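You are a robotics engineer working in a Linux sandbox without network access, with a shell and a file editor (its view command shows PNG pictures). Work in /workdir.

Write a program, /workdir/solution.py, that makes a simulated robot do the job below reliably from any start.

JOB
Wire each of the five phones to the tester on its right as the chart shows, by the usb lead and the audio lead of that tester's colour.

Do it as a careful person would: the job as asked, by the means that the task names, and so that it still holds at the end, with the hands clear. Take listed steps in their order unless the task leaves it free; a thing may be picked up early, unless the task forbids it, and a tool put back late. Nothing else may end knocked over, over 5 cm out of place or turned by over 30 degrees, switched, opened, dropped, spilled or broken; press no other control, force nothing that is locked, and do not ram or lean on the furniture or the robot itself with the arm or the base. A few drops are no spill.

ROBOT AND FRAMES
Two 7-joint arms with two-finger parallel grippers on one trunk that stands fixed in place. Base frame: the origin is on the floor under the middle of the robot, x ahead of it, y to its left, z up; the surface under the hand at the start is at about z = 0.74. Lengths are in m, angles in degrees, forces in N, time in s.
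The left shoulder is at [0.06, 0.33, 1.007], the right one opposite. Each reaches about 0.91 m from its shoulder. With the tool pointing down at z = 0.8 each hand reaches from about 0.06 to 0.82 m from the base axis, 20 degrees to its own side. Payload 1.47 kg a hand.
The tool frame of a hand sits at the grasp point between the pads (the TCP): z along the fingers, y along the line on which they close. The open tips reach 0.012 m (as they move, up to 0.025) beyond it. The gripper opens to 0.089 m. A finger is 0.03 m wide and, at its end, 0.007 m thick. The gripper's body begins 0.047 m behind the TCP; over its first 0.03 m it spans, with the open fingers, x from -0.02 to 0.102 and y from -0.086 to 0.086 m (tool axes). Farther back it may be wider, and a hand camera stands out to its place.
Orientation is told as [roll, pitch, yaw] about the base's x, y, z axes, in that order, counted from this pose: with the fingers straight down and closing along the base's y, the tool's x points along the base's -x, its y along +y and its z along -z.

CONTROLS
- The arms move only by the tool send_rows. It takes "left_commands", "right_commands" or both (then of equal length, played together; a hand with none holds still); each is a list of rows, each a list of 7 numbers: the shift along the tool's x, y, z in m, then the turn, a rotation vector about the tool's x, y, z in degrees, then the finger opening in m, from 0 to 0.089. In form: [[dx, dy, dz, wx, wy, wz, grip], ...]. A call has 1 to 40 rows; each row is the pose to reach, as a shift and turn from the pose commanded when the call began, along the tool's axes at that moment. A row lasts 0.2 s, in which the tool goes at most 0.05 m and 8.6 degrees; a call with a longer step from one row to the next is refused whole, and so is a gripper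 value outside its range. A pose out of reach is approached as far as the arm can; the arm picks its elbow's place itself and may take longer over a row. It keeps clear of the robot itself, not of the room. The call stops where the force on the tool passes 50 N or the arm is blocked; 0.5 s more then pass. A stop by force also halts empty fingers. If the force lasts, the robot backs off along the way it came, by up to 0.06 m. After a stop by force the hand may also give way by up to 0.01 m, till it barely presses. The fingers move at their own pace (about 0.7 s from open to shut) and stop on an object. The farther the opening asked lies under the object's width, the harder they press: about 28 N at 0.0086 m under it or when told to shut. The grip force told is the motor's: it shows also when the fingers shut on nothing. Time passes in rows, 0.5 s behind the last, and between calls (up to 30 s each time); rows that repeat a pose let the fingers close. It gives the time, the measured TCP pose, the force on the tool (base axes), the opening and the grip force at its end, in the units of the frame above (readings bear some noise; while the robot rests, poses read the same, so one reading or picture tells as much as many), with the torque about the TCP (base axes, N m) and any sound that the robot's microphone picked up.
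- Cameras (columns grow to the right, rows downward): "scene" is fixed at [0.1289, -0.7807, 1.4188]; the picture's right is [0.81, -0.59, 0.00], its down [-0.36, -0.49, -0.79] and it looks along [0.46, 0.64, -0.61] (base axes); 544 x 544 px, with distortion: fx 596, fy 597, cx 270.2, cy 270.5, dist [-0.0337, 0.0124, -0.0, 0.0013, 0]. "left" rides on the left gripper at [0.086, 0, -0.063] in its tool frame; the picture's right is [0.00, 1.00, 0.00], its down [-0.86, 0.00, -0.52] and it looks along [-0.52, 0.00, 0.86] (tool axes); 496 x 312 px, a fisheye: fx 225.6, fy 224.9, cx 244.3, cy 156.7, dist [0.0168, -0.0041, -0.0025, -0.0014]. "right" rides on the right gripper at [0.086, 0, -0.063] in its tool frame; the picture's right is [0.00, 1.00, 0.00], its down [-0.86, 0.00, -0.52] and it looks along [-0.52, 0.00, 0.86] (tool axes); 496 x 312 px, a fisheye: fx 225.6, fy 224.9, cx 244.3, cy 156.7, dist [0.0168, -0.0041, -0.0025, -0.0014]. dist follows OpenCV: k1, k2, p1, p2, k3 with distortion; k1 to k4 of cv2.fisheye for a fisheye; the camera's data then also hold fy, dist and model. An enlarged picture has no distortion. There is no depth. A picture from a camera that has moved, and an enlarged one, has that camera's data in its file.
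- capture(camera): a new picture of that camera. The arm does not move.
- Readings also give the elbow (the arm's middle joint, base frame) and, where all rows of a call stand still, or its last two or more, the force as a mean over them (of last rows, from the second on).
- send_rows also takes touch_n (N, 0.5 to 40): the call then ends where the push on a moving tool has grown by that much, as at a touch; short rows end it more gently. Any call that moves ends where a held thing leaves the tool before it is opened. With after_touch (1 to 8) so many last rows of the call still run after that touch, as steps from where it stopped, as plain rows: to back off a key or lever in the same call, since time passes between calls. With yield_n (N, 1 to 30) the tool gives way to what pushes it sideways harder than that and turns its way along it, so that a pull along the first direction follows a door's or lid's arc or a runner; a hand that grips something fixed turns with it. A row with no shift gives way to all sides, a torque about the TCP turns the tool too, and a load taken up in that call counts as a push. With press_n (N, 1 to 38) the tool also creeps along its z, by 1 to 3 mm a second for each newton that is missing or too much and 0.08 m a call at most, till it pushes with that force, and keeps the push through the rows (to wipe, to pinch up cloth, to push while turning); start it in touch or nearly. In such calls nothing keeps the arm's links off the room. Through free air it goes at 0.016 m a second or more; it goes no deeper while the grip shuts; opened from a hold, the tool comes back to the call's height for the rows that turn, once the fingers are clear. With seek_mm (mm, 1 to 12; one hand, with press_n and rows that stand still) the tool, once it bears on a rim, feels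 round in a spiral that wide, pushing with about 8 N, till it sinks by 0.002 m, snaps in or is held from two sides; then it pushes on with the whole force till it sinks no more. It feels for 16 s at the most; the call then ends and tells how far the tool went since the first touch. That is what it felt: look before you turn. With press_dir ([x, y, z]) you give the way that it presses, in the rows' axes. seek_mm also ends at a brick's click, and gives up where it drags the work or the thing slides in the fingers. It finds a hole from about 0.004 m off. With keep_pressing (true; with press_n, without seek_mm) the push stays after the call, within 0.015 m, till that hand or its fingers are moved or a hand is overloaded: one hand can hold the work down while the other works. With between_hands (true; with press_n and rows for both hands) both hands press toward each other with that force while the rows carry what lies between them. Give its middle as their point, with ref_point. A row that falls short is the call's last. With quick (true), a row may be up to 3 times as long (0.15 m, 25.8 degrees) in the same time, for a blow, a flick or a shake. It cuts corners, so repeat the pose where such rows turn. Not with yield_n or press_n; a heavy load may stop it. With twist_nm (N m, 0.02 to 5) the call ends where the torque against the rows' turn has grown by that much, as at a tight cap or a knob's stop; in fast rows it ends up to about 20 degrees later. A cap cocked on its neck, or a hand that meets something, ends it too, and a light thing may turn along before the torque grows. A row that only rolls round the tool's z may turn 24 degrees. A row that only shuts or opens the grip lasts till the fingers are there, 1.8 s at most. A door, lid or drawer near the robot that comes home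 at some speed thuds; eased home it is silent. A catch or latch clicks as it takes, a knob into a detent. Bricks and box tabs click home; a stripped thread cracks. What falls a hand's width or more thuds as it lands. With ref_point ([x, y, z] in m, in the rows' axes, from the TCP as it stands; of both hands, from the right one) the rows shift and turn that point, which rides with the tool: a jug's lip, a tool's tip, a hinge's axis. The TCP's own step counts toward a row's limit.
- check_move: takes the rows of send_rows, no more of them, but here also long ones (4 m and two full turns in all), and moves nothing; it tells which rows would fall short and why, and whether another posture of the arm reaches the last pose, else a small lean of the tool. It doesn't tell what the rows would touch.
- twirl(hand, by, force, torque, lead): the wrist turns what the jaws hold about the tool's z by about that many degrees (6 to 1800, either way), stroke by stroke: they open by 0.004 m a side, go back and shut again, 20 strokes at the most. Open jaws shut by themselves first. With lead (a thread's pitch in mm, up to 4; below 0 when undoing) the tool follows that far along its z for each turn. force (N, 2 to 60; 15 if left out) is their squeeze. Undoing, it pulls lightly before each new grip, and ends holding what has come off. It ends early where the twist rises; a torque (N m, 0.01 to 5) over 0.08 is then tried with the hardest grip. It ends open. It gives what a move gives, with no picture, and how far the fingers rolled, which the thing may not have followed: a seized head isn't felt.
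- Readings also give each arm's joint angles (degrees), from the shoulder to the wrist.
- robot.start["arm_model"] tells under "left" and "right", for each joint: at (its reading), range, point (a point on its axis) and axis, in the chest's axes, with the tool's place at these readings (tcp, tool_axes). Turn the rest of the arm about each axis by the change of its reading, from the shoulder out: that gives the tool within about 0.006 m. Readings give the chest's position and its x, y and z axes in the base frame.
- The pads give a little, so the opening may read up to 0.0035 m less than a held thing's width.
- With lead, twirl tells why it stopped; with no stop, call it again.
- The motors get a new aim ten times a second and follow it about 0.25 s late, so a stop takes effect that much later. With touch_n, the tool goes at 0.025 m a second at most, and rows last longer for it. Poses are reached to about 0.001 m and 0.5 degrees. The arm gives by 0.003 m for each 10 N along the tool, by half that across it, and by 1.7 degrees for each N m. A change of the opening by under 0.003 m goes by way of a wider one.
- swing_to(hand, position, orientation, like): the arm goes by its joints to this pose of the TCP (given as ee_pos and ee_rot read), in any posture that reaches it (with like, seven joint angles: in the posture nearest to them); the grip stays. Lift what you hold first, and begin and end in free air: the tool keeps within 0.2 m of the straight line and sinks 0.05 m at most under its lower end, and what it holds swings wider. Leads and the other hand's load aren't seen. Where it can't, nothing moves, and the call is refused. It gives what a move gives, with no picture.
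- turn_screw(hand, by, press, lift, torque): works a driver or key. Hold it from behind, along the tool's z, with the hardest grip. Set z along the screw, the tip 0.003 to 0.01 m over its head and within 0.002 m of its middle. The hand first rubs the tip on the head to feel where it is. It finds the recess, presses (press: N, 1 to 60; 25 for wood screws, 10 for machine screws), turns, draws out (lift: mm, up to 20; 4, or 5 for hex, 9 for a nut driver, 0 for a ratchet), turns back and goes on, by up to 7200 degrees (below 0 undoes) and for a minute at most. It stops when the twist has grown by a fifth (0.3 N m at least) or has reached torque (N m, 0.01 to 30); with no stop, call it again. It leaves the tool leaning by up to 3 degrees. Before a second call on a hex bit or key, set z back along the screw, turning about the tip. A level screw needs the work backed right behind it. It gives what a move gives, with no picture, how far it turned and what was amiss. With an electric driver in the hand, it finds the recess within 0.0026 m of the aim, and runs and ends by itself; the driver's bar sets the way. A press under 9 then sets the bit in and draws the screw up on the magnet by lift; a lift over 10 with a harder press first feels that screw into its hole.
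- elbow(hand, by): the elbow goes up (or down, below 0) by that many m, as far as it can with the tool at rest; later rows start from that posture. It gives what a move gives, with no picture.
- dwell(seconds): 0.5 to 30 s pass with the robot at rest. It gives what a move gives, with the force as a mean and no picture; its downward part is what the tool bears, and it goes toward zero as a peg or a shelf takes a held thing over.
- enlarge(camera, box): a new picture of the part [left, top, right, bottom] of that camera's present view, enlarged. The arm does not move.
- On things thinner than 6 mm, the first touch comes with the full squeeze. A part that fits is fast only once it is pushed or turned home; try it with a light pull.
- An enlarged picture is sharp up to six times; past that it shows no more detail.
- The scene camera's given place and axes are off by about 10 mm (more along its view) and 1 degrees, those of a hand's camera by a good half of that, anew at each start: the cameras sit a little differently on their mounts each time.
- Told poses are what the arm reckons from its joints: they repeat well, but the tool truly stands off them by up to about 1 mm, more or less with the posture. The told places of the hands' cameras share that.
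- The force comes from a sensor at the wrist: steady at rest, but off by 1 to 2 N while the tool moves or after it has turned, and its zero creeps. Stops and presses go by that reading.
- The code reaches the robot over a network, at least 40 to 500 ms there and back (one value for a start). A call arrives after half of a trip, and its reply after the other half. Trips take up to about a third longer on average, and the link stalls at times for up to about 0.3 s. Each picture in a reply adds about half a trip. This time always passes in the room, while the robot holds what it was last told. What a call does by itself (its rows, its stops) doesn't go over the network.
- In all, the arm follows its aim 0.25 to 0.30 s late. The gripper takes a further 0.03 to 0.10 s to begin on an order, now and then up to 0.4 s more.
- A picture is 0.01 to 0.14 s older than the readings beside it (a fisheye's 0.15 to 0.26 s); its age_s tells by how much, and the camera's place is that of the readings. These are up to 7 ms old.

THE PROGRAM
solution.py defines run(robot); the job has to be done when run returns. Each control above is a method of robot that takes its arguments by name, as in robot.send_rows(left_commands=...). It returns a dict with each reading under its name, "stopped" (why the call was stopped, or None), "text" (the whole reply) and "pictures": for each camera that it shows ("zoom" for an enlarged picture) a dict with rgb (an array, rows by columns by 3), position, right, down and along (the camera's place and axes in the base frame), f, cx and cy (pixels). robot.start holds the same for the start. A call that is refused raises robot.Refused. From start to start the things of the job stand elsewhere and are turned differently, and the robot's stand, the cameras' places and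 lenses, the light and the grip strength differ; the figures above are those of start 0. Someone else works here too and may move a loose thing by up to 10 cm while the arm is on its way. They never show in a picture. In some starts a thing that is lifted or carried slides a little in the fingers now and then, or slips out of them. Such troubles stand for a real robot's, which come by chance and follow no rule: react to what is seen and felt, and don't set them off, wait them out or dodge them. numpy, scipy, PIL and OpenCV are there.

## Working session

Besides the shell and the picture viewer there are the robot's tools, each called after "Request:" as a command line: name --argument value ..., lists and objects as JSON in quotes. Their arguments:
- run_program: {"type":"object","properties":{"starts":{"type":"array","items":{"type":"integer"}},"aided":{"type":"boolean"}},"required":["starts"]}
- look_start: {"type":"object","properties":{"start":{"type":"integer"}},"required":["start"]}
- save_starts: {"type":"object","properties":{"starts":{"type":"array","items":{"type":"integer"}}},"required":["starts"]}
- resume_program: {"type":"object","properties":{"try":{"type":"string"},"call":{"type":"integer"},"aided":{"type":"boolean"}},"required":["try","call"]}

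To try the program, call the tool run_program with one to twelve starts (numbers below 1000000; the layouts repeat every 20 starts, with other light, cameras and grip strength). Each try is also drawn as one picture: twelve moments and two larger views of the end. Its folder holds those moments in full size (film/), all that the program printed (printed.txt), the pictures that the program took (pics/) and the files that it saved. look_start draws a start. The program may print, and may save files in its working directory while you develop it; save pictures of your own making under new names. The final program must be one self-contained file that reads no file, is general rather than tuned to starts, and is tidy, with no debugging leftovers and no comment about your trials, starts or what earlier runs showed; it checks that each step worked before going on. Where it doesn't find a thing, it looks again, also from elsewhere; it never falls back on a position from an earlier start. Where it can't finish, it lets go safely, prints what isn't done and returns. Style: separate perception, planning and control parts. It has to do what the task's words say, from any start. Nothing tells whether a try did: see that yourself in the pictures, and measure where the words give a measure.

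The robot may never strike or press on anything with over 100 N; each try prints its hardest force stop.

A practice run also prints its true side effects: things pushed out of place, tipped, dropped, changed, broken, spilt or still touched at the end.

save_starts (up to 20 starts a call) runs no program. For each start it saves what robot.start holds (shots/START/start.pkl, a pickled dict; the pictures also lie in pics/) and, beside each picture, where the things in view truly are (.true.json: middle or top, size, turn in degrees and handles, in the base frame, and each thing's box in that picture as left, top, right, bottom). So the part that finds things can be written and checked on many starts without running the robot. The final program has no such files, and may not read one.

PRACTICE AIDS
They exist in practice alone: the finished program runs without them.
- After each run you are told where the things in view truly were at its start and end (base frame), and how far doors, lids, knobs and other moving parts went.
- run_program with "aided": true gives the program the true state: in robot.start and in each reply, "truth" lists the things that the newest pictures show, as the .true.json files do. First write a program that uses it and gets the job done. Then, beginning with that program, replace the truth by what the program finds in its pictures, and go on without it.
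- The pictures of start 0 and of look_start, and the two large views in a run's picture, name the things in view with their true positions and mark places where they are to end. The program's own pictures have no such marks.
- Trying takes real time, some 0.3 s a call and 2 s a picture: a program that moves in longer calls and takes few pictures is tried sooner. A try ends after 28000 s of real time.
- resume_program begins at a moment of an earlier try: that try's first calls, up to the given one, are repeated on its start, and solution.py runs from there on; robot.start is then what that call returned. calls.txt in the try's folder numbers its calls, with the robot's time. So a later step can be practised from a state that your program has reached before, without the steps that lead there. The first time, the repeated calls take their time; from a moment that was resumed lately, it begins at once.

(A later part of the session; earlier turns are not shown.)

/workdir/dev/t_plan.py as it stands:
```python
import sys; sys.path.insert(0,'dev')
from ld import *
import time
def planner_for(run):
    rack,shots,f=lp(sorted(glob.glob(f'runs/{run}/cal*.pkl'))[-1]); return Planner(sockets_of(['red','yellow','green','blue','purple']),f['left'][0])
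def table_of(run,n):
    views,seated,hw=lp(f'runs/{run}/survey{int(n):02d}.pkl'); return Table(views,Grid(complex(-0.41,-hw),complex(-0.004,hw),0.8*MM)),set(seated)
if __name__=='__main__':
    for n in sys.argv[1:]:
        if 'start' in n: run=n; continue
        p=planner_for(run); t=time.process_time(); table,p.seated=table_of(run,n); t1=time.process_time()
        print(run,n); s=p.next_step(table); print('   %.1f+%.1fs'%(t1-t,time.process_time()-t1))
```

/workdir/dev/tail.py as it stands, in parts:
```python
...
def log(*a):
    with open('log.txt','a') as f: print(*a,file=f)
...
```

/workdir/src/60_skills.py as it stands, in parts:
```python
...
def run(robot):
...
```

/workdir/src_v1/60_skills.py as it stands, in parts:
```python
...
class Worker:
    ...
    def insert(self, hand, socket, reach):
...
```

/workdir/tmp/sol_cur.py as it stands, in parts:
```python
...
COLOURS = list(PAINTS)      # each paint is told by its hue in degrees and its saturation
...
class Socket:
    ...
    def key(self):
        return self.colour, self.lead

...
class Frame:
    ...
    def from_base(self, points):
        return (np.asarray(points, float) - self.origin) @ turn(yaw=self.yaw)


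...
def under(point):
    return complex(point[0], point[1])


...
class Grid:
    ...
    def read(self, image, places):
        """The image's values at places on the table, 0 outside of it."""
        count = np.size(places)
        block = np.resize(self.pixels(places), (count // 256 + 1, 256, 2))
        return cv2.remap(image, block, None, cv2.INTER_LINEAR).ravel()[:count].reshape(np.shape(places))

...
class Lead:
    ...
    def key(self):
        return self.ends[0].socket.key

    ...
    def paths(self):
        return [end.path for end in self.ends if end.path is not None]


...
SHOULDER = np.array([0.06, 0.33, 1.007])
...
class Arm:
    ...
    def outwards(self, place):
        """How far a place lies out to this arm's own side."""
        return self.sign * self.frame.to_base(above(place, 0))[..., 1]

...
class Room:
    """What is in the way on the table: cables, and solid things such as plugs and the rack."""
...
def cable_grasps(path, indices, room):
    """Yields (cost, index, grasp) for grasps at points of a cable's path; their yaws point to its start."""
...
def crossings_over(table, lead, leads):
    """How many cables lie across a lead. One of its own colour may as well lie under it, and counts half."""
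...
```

```bash
cd /workdir && python3 dev/sv.py 011:3 1-12 011:16 1-12 2>&1 | tail -3; for r in runs/011_start3 runs/011_start16; do grep -E '^(relay|SETBACK|close|saved survey)' $r/log.txt | head -30 | cut -c1-70 | awk '{printf "%s %s %s %s %s %s| ", $1,$2,$3,$4,$5,$6}'; echo; done
```

```text
saved survey 1 wall 114 | relay ('purple', 'usb') 2 hang 171| saved survey 2 wall 188 | close purple usb lead into the| close purple usb lead into the| saved survey 3 wall 288 | relay ('purple', 'audio') 2 hang 187| saved survey 4 wall 362 | relay ('blue', 'usb') 2 hang 175| saved survey 5 wall 438 | close blue usb lead into the| close blue usb lead into the| saved survey 6 wall 555 | relay ('blue', 'audio') 2 hang 175| saved survey 7 wall 633 | close blue audio lead into the| close blue audio lead into the| saved survey 8 wall 758 | relay ('purple', 'audio') 2 hang 175| saved survey 9 wall 824 | close purple audio lead into the| close purple audio lead into the| saved survey 10 wall 920 | relay ('yellow', 'usb') 2 hang 175| saved survey 11 wall 979 | relay ('red', 'usb') 2 hang 175| saved survey 12 wall 1048 | close red usb lead into the| close red usb lead into the| saved survey 13 wall 1140 | 
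saved survey 1 wall 123 | relay ('purple', 'usb') 2 hang 171| SETBACK ('purple', 'usb') the fingers met| saved survey 2 wall 154 | relay ('red', 'usb') 2 hang 175| saved survey 3 wall 223 | relay ('yellow', 'usb') 2 hang 183| saved survey 4 wall 290 | relay ('red', 'usb') 2 hang 175| saved survey 5 wall 361 | close red usb lead into the| close red usb lead into the| saved survey 6 wall 462 | relay ('red', 'audio') 2 hang 175| saved survey 7 wall 540 | close yellow usb lead into the| close yellow usb lead into the| saved survey 8 wall 650 | close red audio lead into the| close red audio lead into the| saved survey 9 wall 780 | relay ('purple', 'usb') 2 hang 191| SETBACK ('purple', 'usb') the fingers met| saved survey 10 wall 806 | relay ('yellow', 'audio') 2 hang 183| saved survey 11 wall 872 | relay ('green', 'usb') 2 hang 175| saved survey 12 wall 938 | relay ('blue', 'usb') 2 hang 199| saved survey 13 wall 1007 | 
```

View /workdir/tmp/a.png

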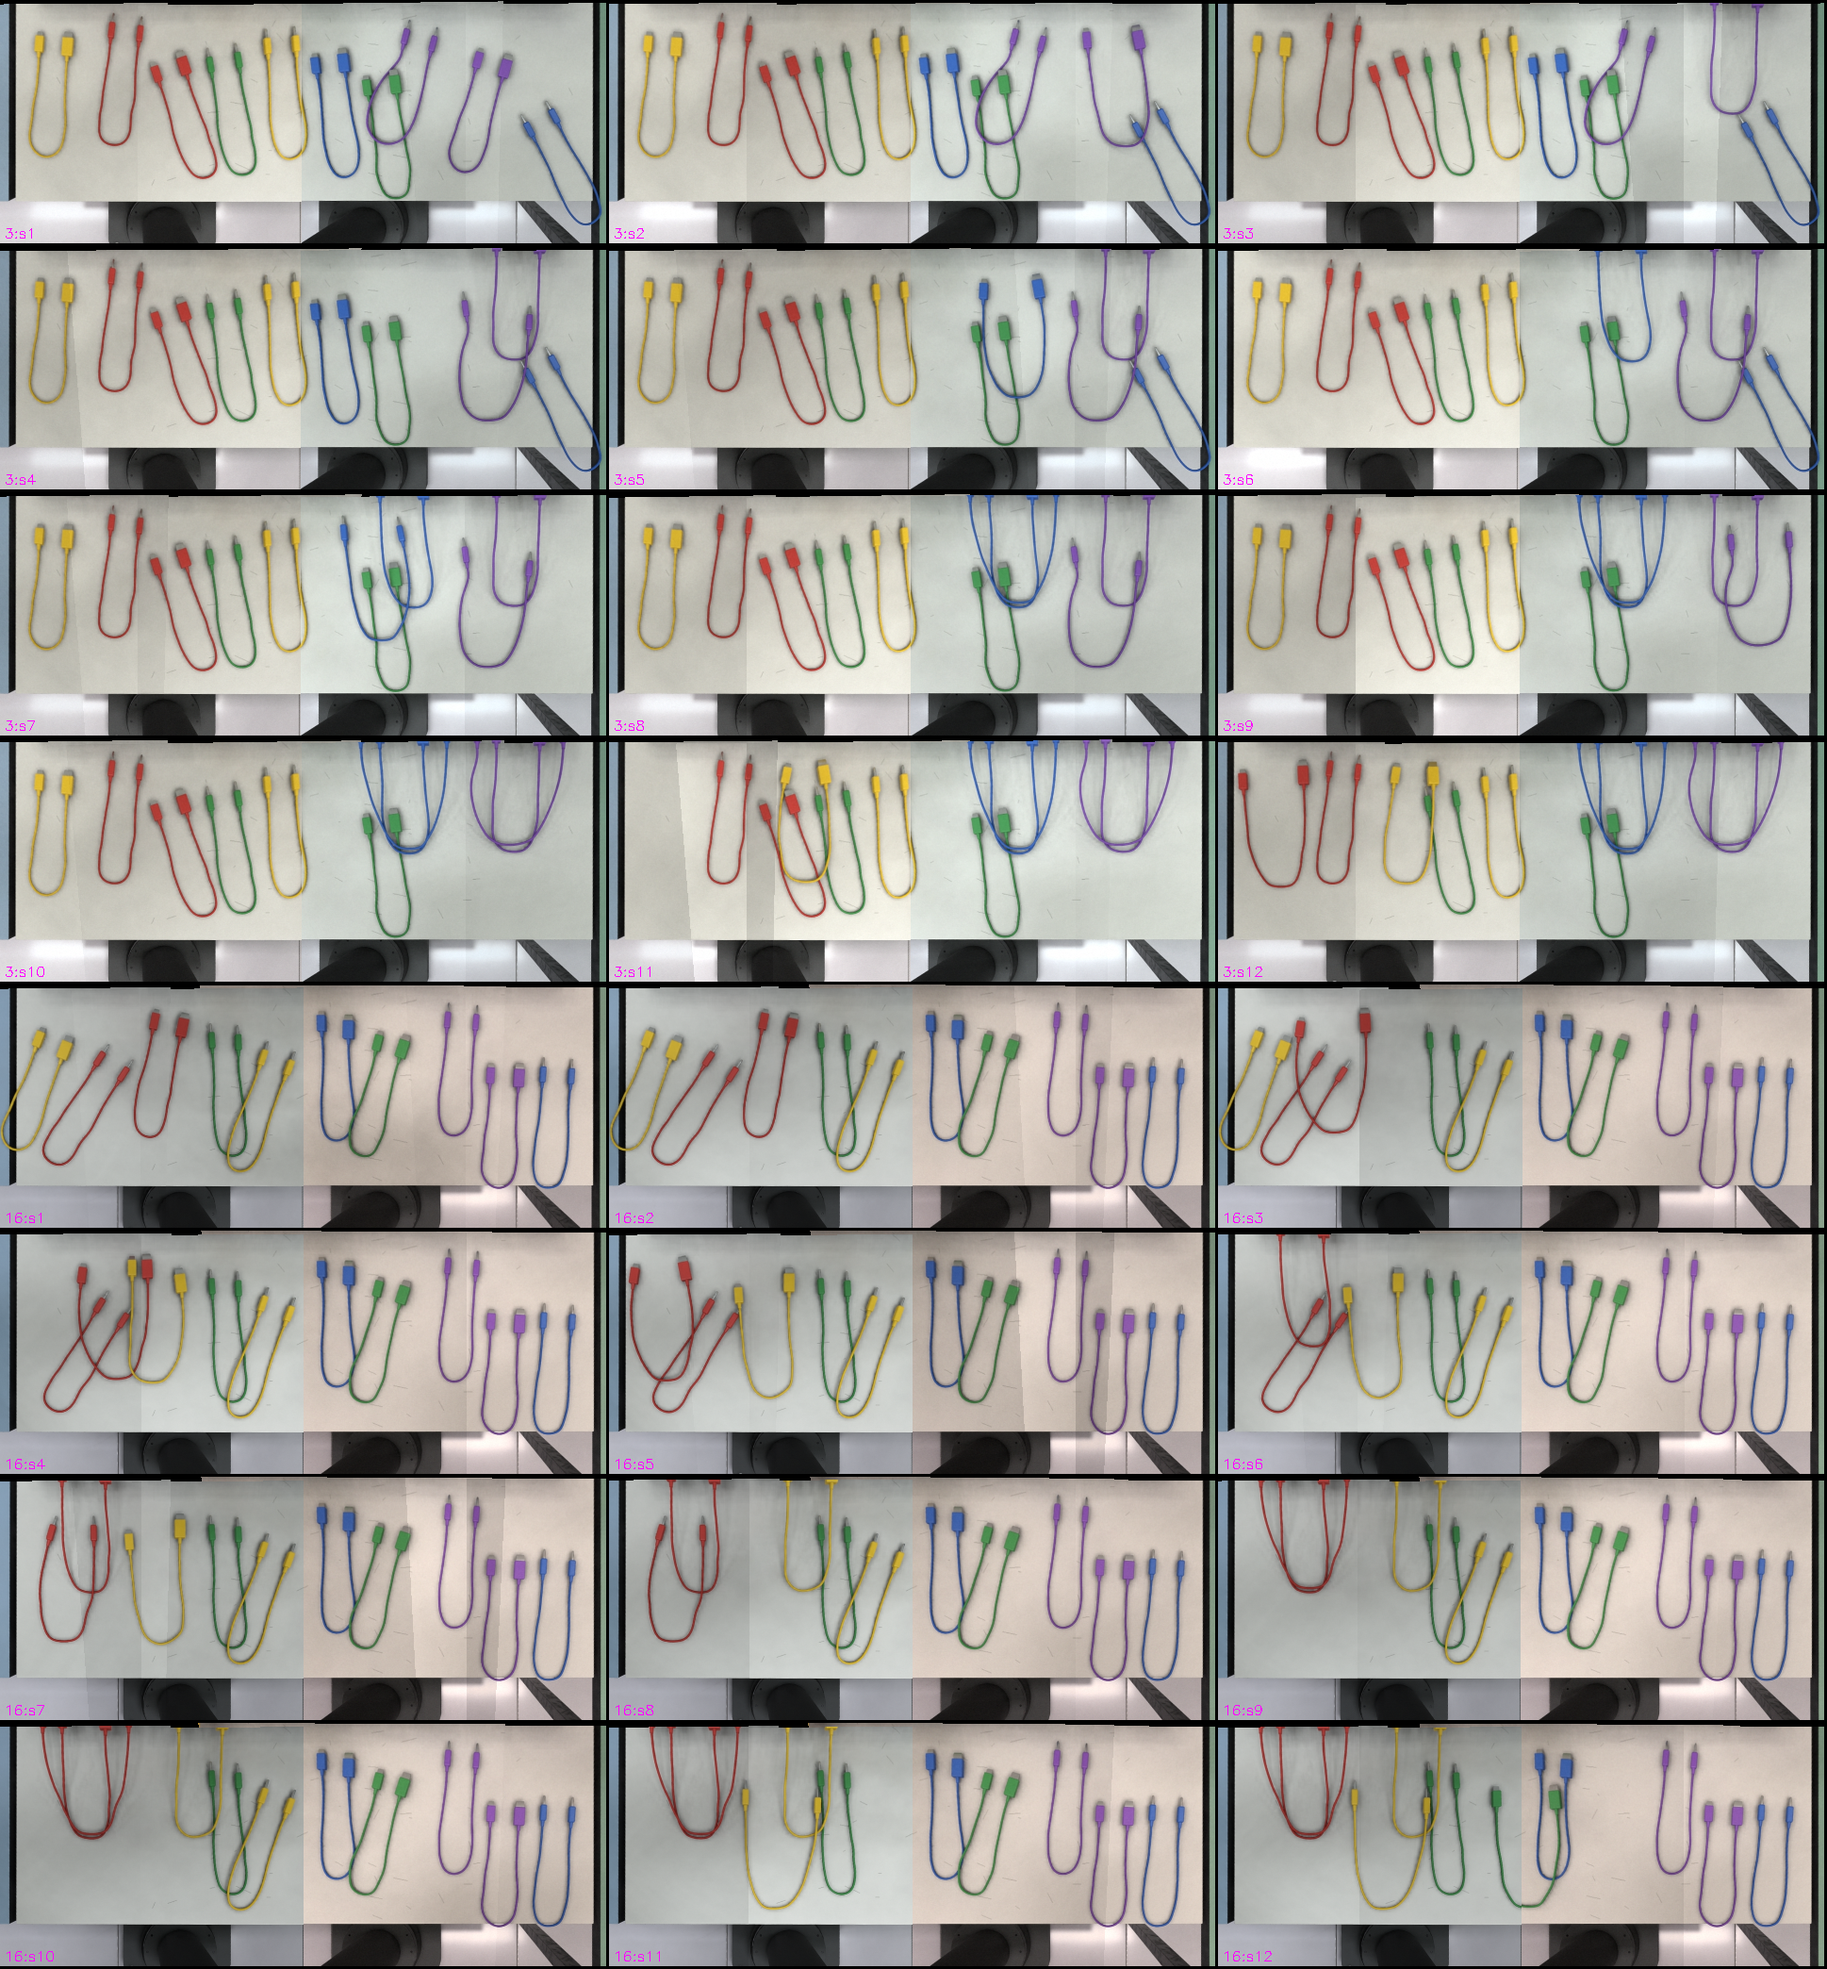

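```bash
cd /workdir && cat > dev/t_bends.py <<'E'
import sys; sys.path.insert(0,'dev')
from t_plan import *
from multiprocessing import Pool
def one(run):
    p=planner_for(run); table,seated=table_of(run,1)
    leads=[l for c in COLOURS for l in table.leads(c,p.sockets,seated) if l.paths]; room=Room(table,seated); out=[]
    for l in sorted(leads,key=lambda l:-l.paths[0].mean().imag):
        path=l.paths[0]; mid=(len(path)-1)/2
        gs=list(cable_grasps(path,range(int(mid)-1,int(mid)+3),room)); c=min([g[0] for g in gs],default=99)
        b=path[int(mid)]; arm=max(p.arms,key=lambda a:a.outwards(b)); d=abs(b-under(arm.frame.from_base(SHOULDER*[1,arm.sign,1])))
        out.append('%s%s%s%s%s%s'%(l.key[0][0].upper(),l.key[1][0],'' if l.whole else '?','' if c<3 else ' B%.0f'%c,'' if d>0.25 else ' d%.0f,u%.0f'%(d*1e3,b.real*1e3),' x%.1f'%crossings_over(table,l,leads) if crossings_over(table,l,leads) else ''))
    return run[9:]+' x%.2f '%p.arms[0].frame.origin[0]+' | '.join(out)
runs=sorted(r[5:] for r in glob.glob('runs/013_*')+glob.glob('runs/017_*'))
for s in Pool(4).map(one,runs): print(s)
E
nproc; time python3 dev/t_bends.py; cat dev/ik.py | head -40; grep -n "def relay" -A32 src_v1/60_skills.py
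```

```text
2
20 x0.60 Yu | Ra | Ga B6 x1.0 | Ru B6 | Ya x1.0 | Bu B10 | Gu | Pa B6 | Pu d245,u-308 x2.0 | Ba B8
21 x0.65 Yu | Ra B8 x1.0 | Ru x1.0 | Ga B10 x1.0 | Ya B6 | Bu B6 | Gu | Pa B10 x1.0 | Pu B10 x1.0 | Ba x1.0
23 x0.55 Yu | Ra | Ru | Ga | Ya B6 | Bu B6 | Gu d202,u-295 x3.0 | Pa B8 | Pu d241,u-255 | Ba B6
25 x0.70 Yu | Ra x0.5 | Ru B6 x0.5 | Ga | Ya B11 x1.0 | Bu x1.0 | Gu B10 x1.0 | Pa B8 x0.5 | Pu x0.5 | Ba
27 x0.65 Yu B8 x1.0 | Ra x1.0 | Ru B9 x2.0 | Ga B8 x2.0 | Ya B6 | Bu B6 | Gu | Pa | Ba B6 | Pu x1.0
31 x0.55 Yu d214,u-293 | Ra | Ga B8 x1.0 | Ru | Ya B6 | Bu B9 x3.0 | Gu B6 | Pa d233,u-262 | Pu d205,u-288 | Ba B6
32 x0.70 Yu x1.0 | Ra x1.5 | Ru B6 x0.5 | Ga B8 | Ya | Bu B6 | Gu | Pu x1.0 | Pa B9 x1.5 | Ba
36 x0.55 Yu d249,u-242 | Ra d233,u-263 | Ru | Ga B11 x2.0 | Ya B6 | Bu B6 x1.0 | Gu | Pa | Pu d198,u-301 | Ba d228,u-300
42 x0.70 Yu | Ra | Ru | Ga B6 | Ya x1.0 | Bu x1.0 | Gu | Pa B6 | Pu | Ba
44 x0.60 Yu | Ru x2.0 | Ra B9 x3.0 | Ga | Ya | Bu | Gu | Pa | Pu B9 x2.0 | Ba d241,u-302
46 x0.60 Yu | Ra x1.0 | Ru | Ga | Ya B11 x1.0 | Bu B9 x2.0 | Gu | Pa | Pu | Ba
48 x0.70 Yu | Ra B11 x1.0 | Ru | Ga | Ya x1.0 | Bu B7 x1.0 | Gu | Pa B6 | Pu | Ba
49 x0.60 Yu | Ru B9 x0.5 | Ra x0.5 | Ga B6 | Ya B10 x2.0 | Bu B6 | Gu x1.0 | Pa B6 x1.0 | Pu x1.0 | Ba B9 x1.0
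50 x0.65 Yu | Ra B7 x1.0 | Ru x0.5 | Ga x1.0 | Ya | Bu | Gu B9 x2.0 | Pa | Pu | Ba
53 x0.70 Yu | Ra | Ru | Ga B6 | Ya B6 | Bu B7 x2.0 | Gu B6 | Pa x1.0 | Pu x1.0 | Ba B6
54 x0.65 Yu | Ra x0.5 | Ru x0.5 | Ga | Ya | Bu B6 | Gu B6 | Pa | Pu B9 x2.0 | Ba
55 x0.65 Yu | Ra | Ru | Ga B9 x2.0 | Ya B12 | Bu | Gu | Pa B6 | Pu | Ba
57 x0.60 Yu | Ra B9 x0.5 | Ru x0.5 | Ga B6 | Ya | Bu B8 | Gu | Pa B6 x0.5 | Pu x0.5 | Ba d231,u-312
58 x0.60 Yu x2.0 | Ra | Ru B6 | Ga | Ya B6 | Bu B6 | Gu | Pa B6 | Pu d235,u-310 | Ba B8 x1.0
59 x0.70 Yu | Ra | Ru | Ga B6 | Ya | Gu? x2.0 | Bu B10 | Pa B6 | Pu | Ba
import sys; sys.path.insert(0,'dev')
from ld import *
d=pickle.load(open('shots/0/start.pkl','rb'))
def fk(side,q):
    m=d['arm_model'][side]; R=np.eye(3); t=np.zeros(3); pts=[]
    for a,p,ax,qq in zip(m['at'],m['point'],m['axis'],q):
        p=np.array(p); pts.append(R@p+t)
        r=Rotation.from_rotvec(np.array(ax)/np.linalg.norm(ax)*np.radians(qq-a)).as_matrix()
        t=R@(p-r@p)+t; R=R@r
    c=np.array([0,0,1.007])
    return R@np.array(m['tcp'])+t+c, R@np.array(m['tool_axes']).T, [p+c for p in pts]
def swivel(side,pts):
    s,e,w=pts[0],pts[3],pts[4]; n=(w-s)/np.linalg.norm(w-s); up=UP-n*(n@UP); up/=np.linalg.norm(up); out=np.cross(up,n)*SIDES[side]
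    return np.degrees(np.arctan2((e-s)@out,(e-s)@up))
def ik(side,pose,sw,q0):
    tcp,ax=tool_frame(pose)
    def f(q):
        p,R,pts=fk(side,q); return np.r_[(p-tcp)*100,Rotation.from_matrix(R@ax.T).as_rotvec()*20,(swivel(side,pts)-sw)/10]
    r=least_squares(f,q0); return r.x,r.cost,fk(side,r.x)[2][3]
if __name__=='__main__':
  for side,sg in SIDES.items():
    for sw in (25,40):
        print(side,sw)
        q0=[-67,25,91,112,-26,70,-146]
        for name,(x,y,z,yaw,pitch) in dict(look=(0.40,0.25,1.03,0,-15),survey=(0.48,0.24,1.02,0,15),surv_out=(0.41,0.39,1.02,0,15),surv_in=(0.57,0.09,1.02,0,15),out_far=(0.69,0.52,0.772,0,-8),out_near=(0.5,0.52,0.74,0,0),mid=(0.6,0.0,0.77,0,0),bend_near=(0.22,0.1,0.74,90,0),bend_out=(0.25,0.55,0.74,90,0),park=(0.45,0.6,1.02,0,15)).items():
            q,c,e=ik(side,pose_at(complex(x,sg*y),z,sg*yaw*DEG,pitch*DEG),sw,q0); print('  %-10s'%name,q.round(0),'%.1g'%c,e.round(2))
142:    def relay(self, step):
143-        hand, lead, grasp = self.hands[step.side], step.lead, step.grasp
144-        self.planner.landings.setdefault((lead.colour, lead.name), []).append(step.landing)
145-        last_yaw = hand.sign * np.pi / 2
146-        yaw = own_yaw(hand.side, grasp.yaw + last_yaw - np.pi / 2)
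147-        table = self.look_closely(hand, grasp.place, yaw, height=CABLE_RADIUS)
148-        shift = find_cable_again(table, lead.colour, lead.path[step.index - 8:step.index + 9])
149-        log('relay', lead.colour, lead.name, step.index, len(lead.path), 'grasp', cmm(grasp.place), round(grasp.yaw / DEG), 'open %.1f' % (grasp.opening * 1000), 'shift', shift is not None and cmm(shift), 'landing', cmm(step.landing))  #DBG
150-        if shift is None:
151-            raise Setback("the lead is no longer where it was")
152-        width = self.take(hand, replace(grasp, place=grasp.place + shift), yaw)
153-        if not 0.4 * MM < width < 2.6 * MM:
154-            raise Setback("the fingers did not get just one cable")
155-
156-        start = grasp.place + shift
157-        ends = np.mean([plug.middle for plug in lead.plugs if plug]) - start
158-        lopsided = abs(step.index * TRACE_STEP - ((len(lead.path) - 1) * TRACE_STEP if lead.whole else CABLE_LENGTH) / 2)
159-        hang = HANG_LENGTH + lopsided
160-        ends *= min(1, (start.real + 0.06) / -ends.real if start.real + ends.real > -0.06 else 1)
161-        angles = np.linspace(0, np.pi / 2, 7)[1:]
162-        lift = [pose_at(start + ends * (1 - np.cos(angle)), hang * np.sin(angle), yaw) for angle in angles]
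163-        spot = step.landing - LANDING_REACH + HANG_LENGTH
164-        carry = [raised(lift[-1], hang + 0.05), pose_at(spot, hang + 0.05, last_yaw)]
165-        lay = [pose_at(spot - hang * np.sin(angle), max(hang * np.cos(angle), 0.012), last_yaw) for angle in [0, *angles]]
166-        if not (hand.go(*lift, *carry, speed=0.16, smoothing=SWING_ROWS) and hand.width > 0.4 * MM
167-                and hand.go(*lay, speed=0.12, smoothing=SWING_ROWS)):
168-            raise Setback("the lead slipped")
169-        hand.grip(0.012, raised(hand.pose, HOVER_HEIGHT))
170-
171-    # ---- Plugging in
172-
173-    def plug_in(self, step):
174-        for plug, socket in step.pairs:
real	0m21.497s
user	0m37.956s
sys	0m3.037s
```

```bash
cd /workdir && cat dev/hl.sh; dev/hl.sh 017_start59 13 13 230 1 | tail -22; echo; dev/hl.sh 017_start57 19 19 200 1 | tail -22; grep -h "left the\|slip" runs/01[137]_*/log.txt | grep -v SETBACK | cut -c1-260 | head -20
```

```text
#!/bin/bash
# high-level log of steps FROM..TO:  hl.sh run from to [width] [all]
awk -v a=$2 -v b=$3 -v all=$5 '/^saved/{last=$2 sprintf("%02d",$3); if($2=="survey"){n=$3; if(n>=a&&n<=b) printf "[s%d]\n",$3}; next} n<a||n>b{next} /^swung/{next} /^    /&&!all{next} {if($1=="close"||$1=="move"||$1=="held") print last, $0; else print $0}' /workdir/runs/$1/log.txt | sed 's/np.float64//g; s/time: .*//' | cut -c1-${4:-220}
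    r 411.9 16 [-176.9 12.6 75.0 0.0 -11.0 -93.3] err [-0.4 -0.3 -0.7 0.1 0.0 -0.1] F [-0.1 -0.2  0.2] w 59.6 [  2  37  42  96 -35  68 -29] e1.22   
    l 411.9 16 [-281.5 462.3 300.0 0.0 0.0 20.0] err [0.1 -0.5 0.7 -0.1 -0.2 -0.2] F [-0.2  0.3  0.1] w 88.7 [ -19  -21    4  121    2   80 -176] e1.30   
close13 close yat/r was (-177.3,6.2) -93 [('(-177.7,4.4)', -94, '23.1x9.3 m0.12')]
grasp open 18.5 0.003 [-94. -11.]
    r 414.8 8 [-177.3 10.9 10.9 0.0 -11.0 -93.5] err [0.5 0.0 0.5 0.1 0.0 0.2] F [-0.2 -0.2  0.4] w 18.0 [  4  43  39  97 -39  61 -26] e1.19   
    r 416.1 3 [-177.3 10.9 5.9 0.0 -11.0 -93.5] err [0.8 0.2 0.3 0.1 0.0 0.2] F [ 0.1 -0.1 -0.1] w 18.0 [  5  44  38  97 -40  61 -26] e1.19   
    r 417.3 2 [-177.3 10.9 5.9 0.0 -11.0 -93.5] err [0.9 0.2 0.4 0.1 0.0 0.2] F [ 0.1 -0.1  0. ] w 9.2 [  5  43  38  97 -40  61 -26] e1.19   
    r 424.6 15 [-83.5 99.6 38.2 0.0 -11.0 0.0] err [0.6 -0.0 0.6 -0.1 -0.1 -0.2] F [-0.1  0.1  0.1] w 9.2 [   4   57   50   79  -56   60 -115] e1.14   
fit (1.9,0.7) yaw -0.3 24.0x9.0 m0.21
held09 held reach [18.3 0.0 -2.4] plug [0.3 0.9 1.0] droop -2.5 mouth [0.0 0.2 -0.1]
    r 430.2 24 [-11.6 98.9 37.3 0.0 -11.0 0.0] err [-9.7 1.0 0.0 0.1 0.4 0.4] F [1.  0.5 0.7] w 9.2 [  11   67   47   57  -54   66 -126] e1.09 stopped in row 24 (right hand): the force on the tool changed by as much as was asked; 
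push False [-2.7 1.0 0.0 0.1 0.4 0.4]
    r 431.1 1 [-22.8 99.9 37.3 0.1 -10.6 0.4] err [1.5 -0.8 -0.3 0.3 -0.4 -0.2] F [ 4.1  2.1 -0.8] w 9.2 [  10   66   47   58  -54   65 -125] e1.09   
    r 433.0 3 [-24.8 98.9 37.3 0.0 -11.0 0.0] err [-0.4 -0.5 -0.0 -0.1 -0.1 -0.2] F [0.1 0.1 0.1] w 12.1 [  10   66   47   60  -55   65 -124] e1.10   
    r 434.5 2 [-24.8 98.9 37.3 0.0 -11.0 0.0] err [-0.7 1.1 1.4 -0.1 -0.1 -0.2] F [-0.2  0.9  0.7] w 0.0 [  10   66   47   59  -54   65 -124] e1.10 stopped in row 2 (right hand): the held thing left the tool; the commanded pose is
    r 435.3 1 [-25.5 99.9 38.6 -0.1 -11.1 -0.2] err [0.0 0.2 0.0 0.0 0.0 0.0] F [0.  0.9 0.2] w 0.0 [  10   66   47   59  -55   65 -124] e1.10   
    r 437.8 9 [-83.5 99.9 38.6 -0.1 -11.1 -0.2] err [0.4 0.5 0.3 0.0 -0.1 0.0] F [-0.1 -0.1 -0.1] w 0.0 [   5   56   48   79  -55   59 -115] e1.14   
    r 439.0 3 [-86.0 99.6 46.0 0.0 -11.1 0.0] err [-0.1 -0.5 -0.1 -0.1 0.0 -0.2] F [-0.2  0.2  0.2] w 0.0 [   4   55   49   80  -55   59 -115] e1.15   
SETBACK yat/r the plug did not go in
    r 440.1 2 [-86.0 99.6 75.0 0.0 -11.1 0.0] err [-0.7 0.1 -0.1 -0.1 0.0 -0.2] F [-0.3  0.3 -0.2] w 0.0 [   4   53   50   79  -53   62 -116] e1.16   
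    l 443.4 13 [-140.0 240.0 280.0 0.0 15.0 0.0] err [-0.5 0.3 -0.5 0.2 0.2 0.1] F [0.  0.  0.2] w 88.7 [  -1   25   19   71   -4  100 -162] e1.25   
    r 443.4 13 [-140.0 -240.0 280.0 0.0 15.0 0.0] err [-0.3 -0.2 -1.3 0.4 -0.2 0.2] F [0.1 0.4 0.2] w 88.7 [ -40   35   67   75  -26  103 -156] e1.24   

    l 600.4 8 [-180.6 338.5 8.0 0.0 0.0 96.3] err [0.8 -0.2 -0.7 -0.2 0.1 0.0] F [-0.4 -0.3  0.3] w 19.9 [-78  23  78 149 -43  34 -47] e1.27   
    l 601.6 3 [-180.6 338.5 3.0 0.0 0.0 96.3] err [0.6 -0.4 -0.1 -0.2 0.1 0.0] F [ 0.2 -0.3  0.4] w 19.9 [-76  23  76 148 -44  33 -46] e1.27   
    l 602.8 2 [-180.6 338.5 3.0 0.0 0.0 96.3] err [0.6 -0.4 -0.1 -0.2 0.1 0.0] F [ 0.1 -0.3  0.3] w 12.4 [-76  23  76 148 -44  33 -46] e1.27   
    l 603.6 1 [-180.6 338.5 7.0 0.0 0.0 96.3] err [0.7 -0.0 -0.5 -0.2 0.1 0.0] F [ 0.2  0.1 -0.1] w 12.4 [-78  23  78 149 -43  34 -47] e1.27   
    l 613.4 16 [-64.5 190.3 34.9 0.0 0.0 0.0] err [-0.0 -0.4 0.2 0.0 0.0 0.3] F [-0.4  0.1  0. ] w 12.4 [ -41   50   70  115  -56   60 -122] e1.18   
fit (0.3,1.0) yaw 1.2 24.4x13.2 m0.17
held14 held reach [18.5 0.0 0.9] plug [-0.2 -0.0 0.4] droop -1.0 mouth [0.0 0.4 -0.3]
    l 617.5 17 [-11.3 190.7 34.5 0.0 0.0 0.0] err [-8.6 -0.4 0.7 -0.2 0.3 -0.3] F [ 1.9 -1.6 -0.8] w 12.4 [ -35   54   67  104  -56   64 -127] e1.16 stopped in row 17 (left hand): the force on the too
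push False [-1.6 -0.4 0.7 -0.2 0.3 -0.3]
    l 618.4 1 [-21.3 190.3 35.2 -0.2 0.3 -0.3] err [1.2 0.1 -0.1 0.0 -0.2 0.0] F [ 2.9 -0.8 -1. ] w 12.4 [ -35   54   67  104  -56   63 -127] e1.16   
    l 619.6 3 [-23.3 190.7 34.5 0.0 0.0 0.0] err [0.2 0.6 -0.6 0.1 -0.4 0.2] F [ 0.7 -1.3  0.1] w 15.1 [ -36   53   67  106  -57   63 -126] e1.17   
    l 620.8 2 [-23.3 190.7 34.5 0.0 0.0 0.0] err [-0.4 -0.1 -0.7 0.0 -0.4 0.1] F [ 0.  -2.2  0.5] w 12.4 [ -36   53   67  106  -57   62 -126] e1.17   
    l 622.6 7 [-11.3 190.7 34.5 0.0 0.0 0.0] err [-11.6 -0.1 -0.2 0.0 0.2 -0.1] F [-0.7 -1.3 -0.1] w 12.4 [ -35   54   67  105  -56   63 -126] e1.17 stopped in row 6 (left hand): the force on the tool
push False [-4.6 -0.1 -0.2 0.0 0.2 -0.1]
    l 623.4 1 [-22.9 190.6 34.3 0.0 0.2 -0.1] err [-0.0 0.0 -0.3 0.1 -0.6 -0.1] F [-1.7 -1.9 -0.2] w 12.4 [ -35   53   67  106  -56   62 -126] e1.17   
    l 625.6 7 [-64.5 190.6 34.3 0.0 0.2 -0.1] err [1.0 0.7 -1.0 0.2 -0.7 0.0] F [-0.2 -0.4  0. ] w 12.4 [ -40   49   70  115  -56   59 -122] e1.19   
    l 628.7 4 [-121.0 198.3 46.0 0.0 0.2 0.0] err [-0.1 -0.0 -1.8 0.2 -0.7 -0.1] F [ 0.3  0.5 -0.2] w 12.4 [ -51   44   78  127  -55   56 -119] e1.21   
SETBACK yup/l the plug did not go in
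    l 631.4 3 [-121.0 198.3 2.0 0.0 0.2 0.0] err [1.0 0.6 -0.6 0.2 -0.7 0.4] F [-0.2  0.   0.7] w 12.4 [ -46   47   70  127  -61   52 -116] e1.20 stopped in row 3 (left hand): the force on the tool ch
    l 633.5 6 [-120.0 198.9 75.0 0.2 -0.5 0.4] err [0.0 -0.0 -0.1 -0.1 0.0 0.0] F [ 0.  -0.1 -0.1] w 17.6 [ -54   42   83  127  -51   59 -121] e1.22   
    l 635.7 8 [-140.0 240.0 280.0 0.0 15.0 0.0] err [0.7 0.1 0.1 0.0 0.1 -0.1] F [ 0.  -0.1  0.1] w 88.4 [ -58   38   98   98  -27  100 -136] e1.24   
    r 635.7 8 [-140.0 -240.0 280.0 0.0 15.0 0.0] err [0.1 0.0 0.5 -0.4 0.0 -0.2] F [ 0.5  0.  -0.2] w 88.8 [ -69   45  105  100  -34  105 -140] e1.22   
    r 1316.4 10 [-62.4 -58.4 34.1 0.0 0.1 0.0] err [-4.4 4.5 11.4 -0.1 0.2 6.4] F [ 0.1  0.7 -0.7] w 9.6 [ -36   57   72  102  -59   68 -132] e1.15 stopped in row 8 (right hand): the held thing left the tool; the commanded pose is now the measured one  
    l 414.8 3 [-95.3 227.7 75.0 0.0 0.0 72.5] err [3.0 -1.0 -48.8 -0.6 -0.4 0.1] F [-0.2 -0.4  2.9] w 0.0 [-32  36  52 115 -40  47 -64] e1.22 stopped in row 3 (left hand): the held thing left the tool; the commanded pose is now the measured one  
    r 84.7 17 [-11.7 -283.0 35.2 0.0 0.0 0.0] err [-20.5 -0.4 0.4 0.0 -0.2 0.1] F [0.1 0.3 0.1] w 0.0 [ -40   61   66   88  -58   70 -144] e1.13 stopped in row 9 (right hand): the held thing left the tool; the commanded pose is now the measured one  
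    l 1162.5 3 [-91.6 199.1 75.0 0.0 -0.1 20.3] err [0.6 2.5 -29.7 -0.3 -0.5 0.1] F [0.9 1.4 1.1] w 0.0 [ -24   41   56  108  -42   54 -108] e1.21 stopped in row 3 (left hand): the held thing left the tool; the commanded pose is now the measured one  
    l 1251.3 8 [-36.7 136.9 8.0 0.0 0.0 -6.5] err [-1.2 -1.2 1.9 -0.4 0.0 -0.2] F [-0.2  0.3 -0.1] w 17.8 [  -9   57   52   86  -48   61 -134] e1.14 stopped in row 8 (left hand): the held thing left the tool; the commanded pose is now the measured one pop 
    l 240.9 3 [-66.0 398.4 46.0 0.0 -6.2 0.0] err [1.8 -10.8 -5.7 -0.1 -0.7 -0.3] F [-0.7  0.6 -0.3] w 9.2 [ -63   56   69  105  -63   59 -150] e1.15 stopped in row 2 (left hand): the held thing left the tool; the commanded pose is now the measured one  
    r 711.2 4 [-16.4 -217.3 75.0 -0.1 0.0 0.1] err [-0.1 -0.5 -28.4 0.0 -0.3 0.1] F [-0.1  0.2  1.7] w 4.8 [ -55   62   79  109  -66   72 -132] e1.13 stopped in row 4 (right hand): the held thing left the tool; the commanded pose is now the measured one  
    r 1103.4 2 [-108.1 -38.8 3.0 0.0 0.0 -43.2] err [1.2 0.7 0.5 0.1 0.0 -0.3] F [1.8 0.2 0.6] w 9.7 [-24  42  57 118 -49  48 -74] e1.21 stopped in row 2 (right hand): the held thing left the tool; the commanded pose is now the measured one  
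    r 258.4 3 [-180.3 -310.5 75.0 0.0 0.0 -98.3] err [3.7 -1.1 -49.9 0.9 -0.2 -0.0] F [ 1.2 -1.   4.6] w 0.0 [-44  23  47 129 -29  38 -58] e1.26 stopped in row 3 (right hand): the held thing left the tool; the commanded pose is now the measured one  
    r 383.1 16 [-120.6 -244.4 46.0 0.0 0.0 0.0] err [-55.9 -59.1 -8.5 0.2 0.0 -96.7] F [-0.1 -0.1  0. ] w 0.0 [-40  20  45 128 -23  39 -63] e1.27 stopped in row 2 (right hand): the held thing left the tool; the commanded pose is now the measured one  
    l 303.7 3 [-181.8 325.0 75.0 0.0 0.0 95.5] err [0.7 0.3 -53.7 -0.2 -0.1 0.1] F [0.1 0.5 0.2] w 0.0 [-78   9  83 150 -18  30 -64] e1.30 stopped in row 2 (left hand): the held thing left the tool; the commanded pose is now the measured one  
    r 1116.9 3 [-133.1 -258.2 75.0 0.0 0.0 22.7] err [-0.6 1.7 -56.8 0.3 -0.3 0.4] F [-0.8  1.1 -0.2] w 0.0 [ -76   48   80  137  -63   55 -155] e1.20 stopped in row 3 (right hand): the held thing left the tool; the commanded pose is now the measured one  
    l 290.3 3 [-179.1 346.5 75.0 0.0 0.0 92.3] err [2.7 -0.8 -49.4 -0.5 0.1 0.1] F [ 0.2 -0.6  3.8] w 0.0 [-39  20  55 135 -28  36 -50] e1.27 stopped in row 3 (left hand): the held thing left the tool; the commanded pose is now the measured one  
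    l 310.3 3 [-179.6 345.0 75.0 0.0 0.0 95.4] err [2.9 0.5 -56.4 -0.5 -0.1 0.1] F [ 1.  -0.9  3.2] w 0.0 [-38  20  53 135 -29  35 -46] e1.27 stopped in row 3 (left hand): the held thing left the tool; the commanded pose is now the measured one  
    l 398.9 16 [-64.1 190.3 35.6 0.0 0.0 0.0] err [-96.6 131.1 10.7 -0.1 0.3 80.8] F [ 0.5 -0.5 -0.1] w 0.0 [-36  20  56 130 -26  41 -61] e1.27 stopped in row 4 (left hand): the held thing left the tool; the commanded pose is now the measured one  
    r 850.4 6 [-60.0 -262.3 22.8 -1.5 -1.0 9.0] err [23.1 2.9 -2.2 0.3 -1.0 0.1] F [-1.4  2.2 -0.4] w 32.3 [ -62   56   74  118  -66   62 -144] e1.16 stopped in row 5 (right hand): the held thing left the tool; the commanded pose is now the measured one  
    l 1034.0 8 [-35.1 135.7 8.0 0.0 0.0 -5.2] err [-2.4 -2.5 1.3 -0.4 -0.4 -0.6] F [ 0.  -0.3 -0.1] w 18.5 [ -25   52   60  104  -54   58 -127] e1.17 stopped in row 8 (left hand): the held thing left the tool; the commanded pose is now the measured one pop 
    r 1073.7 19 [-16.8 190.1 35.8 0.0 -6.0 0.0] err [-11.4 0.5 -0.9 0.0 0.0 -0.1] F [-0.2 -0.1  0.2] w 0.0 [  16   68   57   61  -59   72 -112] e1.09 stopped in row 15 (right hand): the held thing left the tool; the commanded pose is now the measured one  
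    r 434.5 2 [-24.8 98.9 37.3 0.0 -11.0 0.0] err [-0.7 1.1 1.4 -0.1 -0.1 -0.2] F [-0.2  0.9  0.7] w 0.0 [  10   66   47   59  -54   65 -124] e1.10 stopped in row 2 (right hand): the held thing left the tool; the commanded pose is now the measured one  
    l 1242.2 1 [-77.2 343.5 7.0 0.1 -0.3 36.9] err [-1.2 0.7 -2.4 -0.1 0.1 0.1] F [-0.4 -0.2 -0.3] w 3.6 [ -23   37   29  105  -25   44 -124] e1.21 stopped in row 1 (left hand): the held thing left the tool; the commanded pose is now the measured one  
```

```bash
cd /workdir && cp -r src src_v4 && cat dev/ed.py dev/mk.sh dev/tail.py dev/main1.py; grep -n "planner" src/60_skills.py | cut -c1-160; grep -n "SWING_ROWS =\|LANDING_REACH\|HANG_LENGTH =" src_v1/*.py | head -5
```

```text
def sub(f,*pairs):
    f='/workdir/src/'+f; s=open(f).read()
    for a,b in pairs:
        assert s.count(a)==1,(f,a,s.count(a))
        s=s.replace(a,b)
    open(f,'w').write(s)
def between(f,a,b,new):
    f='/workdir/src/'+f; s=open(f).read(); i=s.index(a); j=s.index(b,i) if b else len(s)
    open(f,'w').write(s[:i]+new+s[j:])
#!/bin/bash
cd /workdir && cat src/*.py dev/tail.py dev/${1:-main1}.py > solution.py && python3 -c "import ast;ast.parse(open('solution.py').read())" && (python3 -m pyflakes solution.py 2>/dev/null || true)
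import pickle as _pk, time as _tm, collections as _co
_n=_co.Counter(); _t0=_tm.time()
np.set_printoptions(suppress=True,precision=4,linewidth=250)
def log(*a):
    with open('log.txt','a') as f: print(*a,file=f)
def save(name,x):
    def plain(o):
        if isinstance(o,View): return dict(_='View',picture=o.picture,position=o.position,axes=o.axes)
        if isinstance(o,(Plug,Socket,Frame)): return dict(_=type(o).__name__,**o.__dict__)
        if isinstance(o,(list,tuple,set)): return [plain(i) for i in o]
        if isinstance(o,dict) and 'rgb' not in o: return {k:plain(v) for k,v in o.items()}
        return o
    _n[name]+=1; _pk.dump(plain(x),open('%s%02d.pkl'%(name,_n[name]),'wb')); log('saved',name,_n[name],'wall %.0f'%(_tm.time()-_t0))
def mm(p):
    p=np.array(p,float); return '['+' '.join(['%.1f'%(v*1000) for v in p[:3]]+['%.1f'%(v/DEG) for v in p[3:]])+']'
def cmm(c): return '(%.1f,%.1f)'%(c.real*1000,c.imag*1000)
def short(s):
    k=s.end.socket; return k.colour[0]+k.lead[0]+k.device[0]+'/'+s.arm.side[0]+(('r' if len(s.way)>4 else 'b' if s.width>0.005 else 'P' if s.landing.real<-0.175 else 'c') if isinstance(s,Move) else '')
import os
_run=run
def run(robot):
    try: _run(robot)
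    finally:
        L=open('log.txt').read().split('\n')
        print('wall %.0f cpu %.0f'%(_tm.time()-_t0,_tm.process_time()),'moves',sum(l.startswith('move') for l in L),'seeks',sum(l.startswith('seek') for l in L),'setbacks',sum(l.startswith('SETBACK') for l in L))
25:    """Carries out the steps that the planner picks, and checks each of them."""
30:        self.planner = None
65:            self.planner = Planner(sockets, fitted["left"][0])
101:        save('survey', (views, set(self.planner.seated), half_width))  #DBG
111:        save('close', (view, low, high, height, set(self.planner.seated)))  #DBG
117:        for colour in dict.fromkeys(socket.colour for socket in self.planner.sockets):
118:            doubtful = [socket for socket in self.planner.seated if socket.colour == colour]
125:            self.planner.seated -= set(doubtful)
130:        arm = max(self.planner.arms, key=lambda arm: arm.outwards(middle))
223:        grasp = hold and plug_grasp(plug, hold[0], Room(table, self.planner.seated))[1]
230:            self.tip_over(hand, step.refuge, self.planner.records[socket.key].steps)
320:            step = self.planner.next_step(self.survey(vain_looks))
323:                self.planner.note(step, worked)
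325:            if not self.planner.open_sockets or vain_looks == len(SURVEY_POSES):
326:                seated = len(self.planner.seated)
328:                if len(self.planner.seated) == seated:
344:    if worker.planner is None:
347:        print("\n".join(f"Not done: {socket}." for socket in worker.planner.open_sockets) or "All plugs are seated.")
src_v1/40_plan.py:7:LANDING_REACH = 0.156       # from the fingers that lay it down to the middles of the plugs
src_v1/50_control.py:7:SWING_ROWS = 4              # a hanging lead swings to and fro in about that many rows
src_v1/60_skills.py:10:HANG_LENGTH = 0.175         # of a lead that is held by the middle of its cable
src_v1/60_skills.py:163:        spot = step.landing - LANDING_REACH + HANG_LENGTH
```

```bash
cd /workdir && a=$(python3 - <<'E'
import re,glob
out=[]
for r in sorted(glob.glob('runs/011_*')):
    n=0; L=open(r+'/log.txt').read().split('\n'); ev=[]
    for l in L:
        if l.startswith('saved survey'): n=int(l.split()[2])
        elif l.startswith('relay') and ' 2 hang' in l:
            h=int(re.search(r'hang (\d+)',l)[1]); ev.append([n,h,l[6:28],True])
        elif l.startswith('SETBACK') and ev and ev[-1][0]==n: ev[-1][3]=False
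    for n,h,w,ok in ev:
        if 190<h<225 and ok and n<28: out.append((h,r[5:],n,w))
import sys
for h,r,n,w in sorted(out)[:12]: print(r,n,n+1,end=' '); print(h,r,n,w,file=sys.stderr)
E
); python3 dev/sv.py $a
```

```text
191 011_start3 26 ('green', 'usb') 2 han
191 011_start7 17 ('red', 'usb') 2 hang 
195 011_start1 26 ('green', 'audio') 2 h
195 011_start12 22 ('yellow', 'audio') 2 
199 011_start1 8 ('blue', 'audio') 2 ha
199 011_start12 6 ('green', 'usb') 2 han
199 011_start16 12 ('blue', 'usb') 2 hang
199 011_start7 27 ('yellow', 'usb') 2 ha
207 011_start1 4 ('blue', 'usb') 2 hang
207 011_start12 18 ('yellow', 'audio') 2 
207 011_start7 22 ('yellow', 'usb') 2 ha
219 011_start1 10 ('purple', 'usb') 2 ha
```

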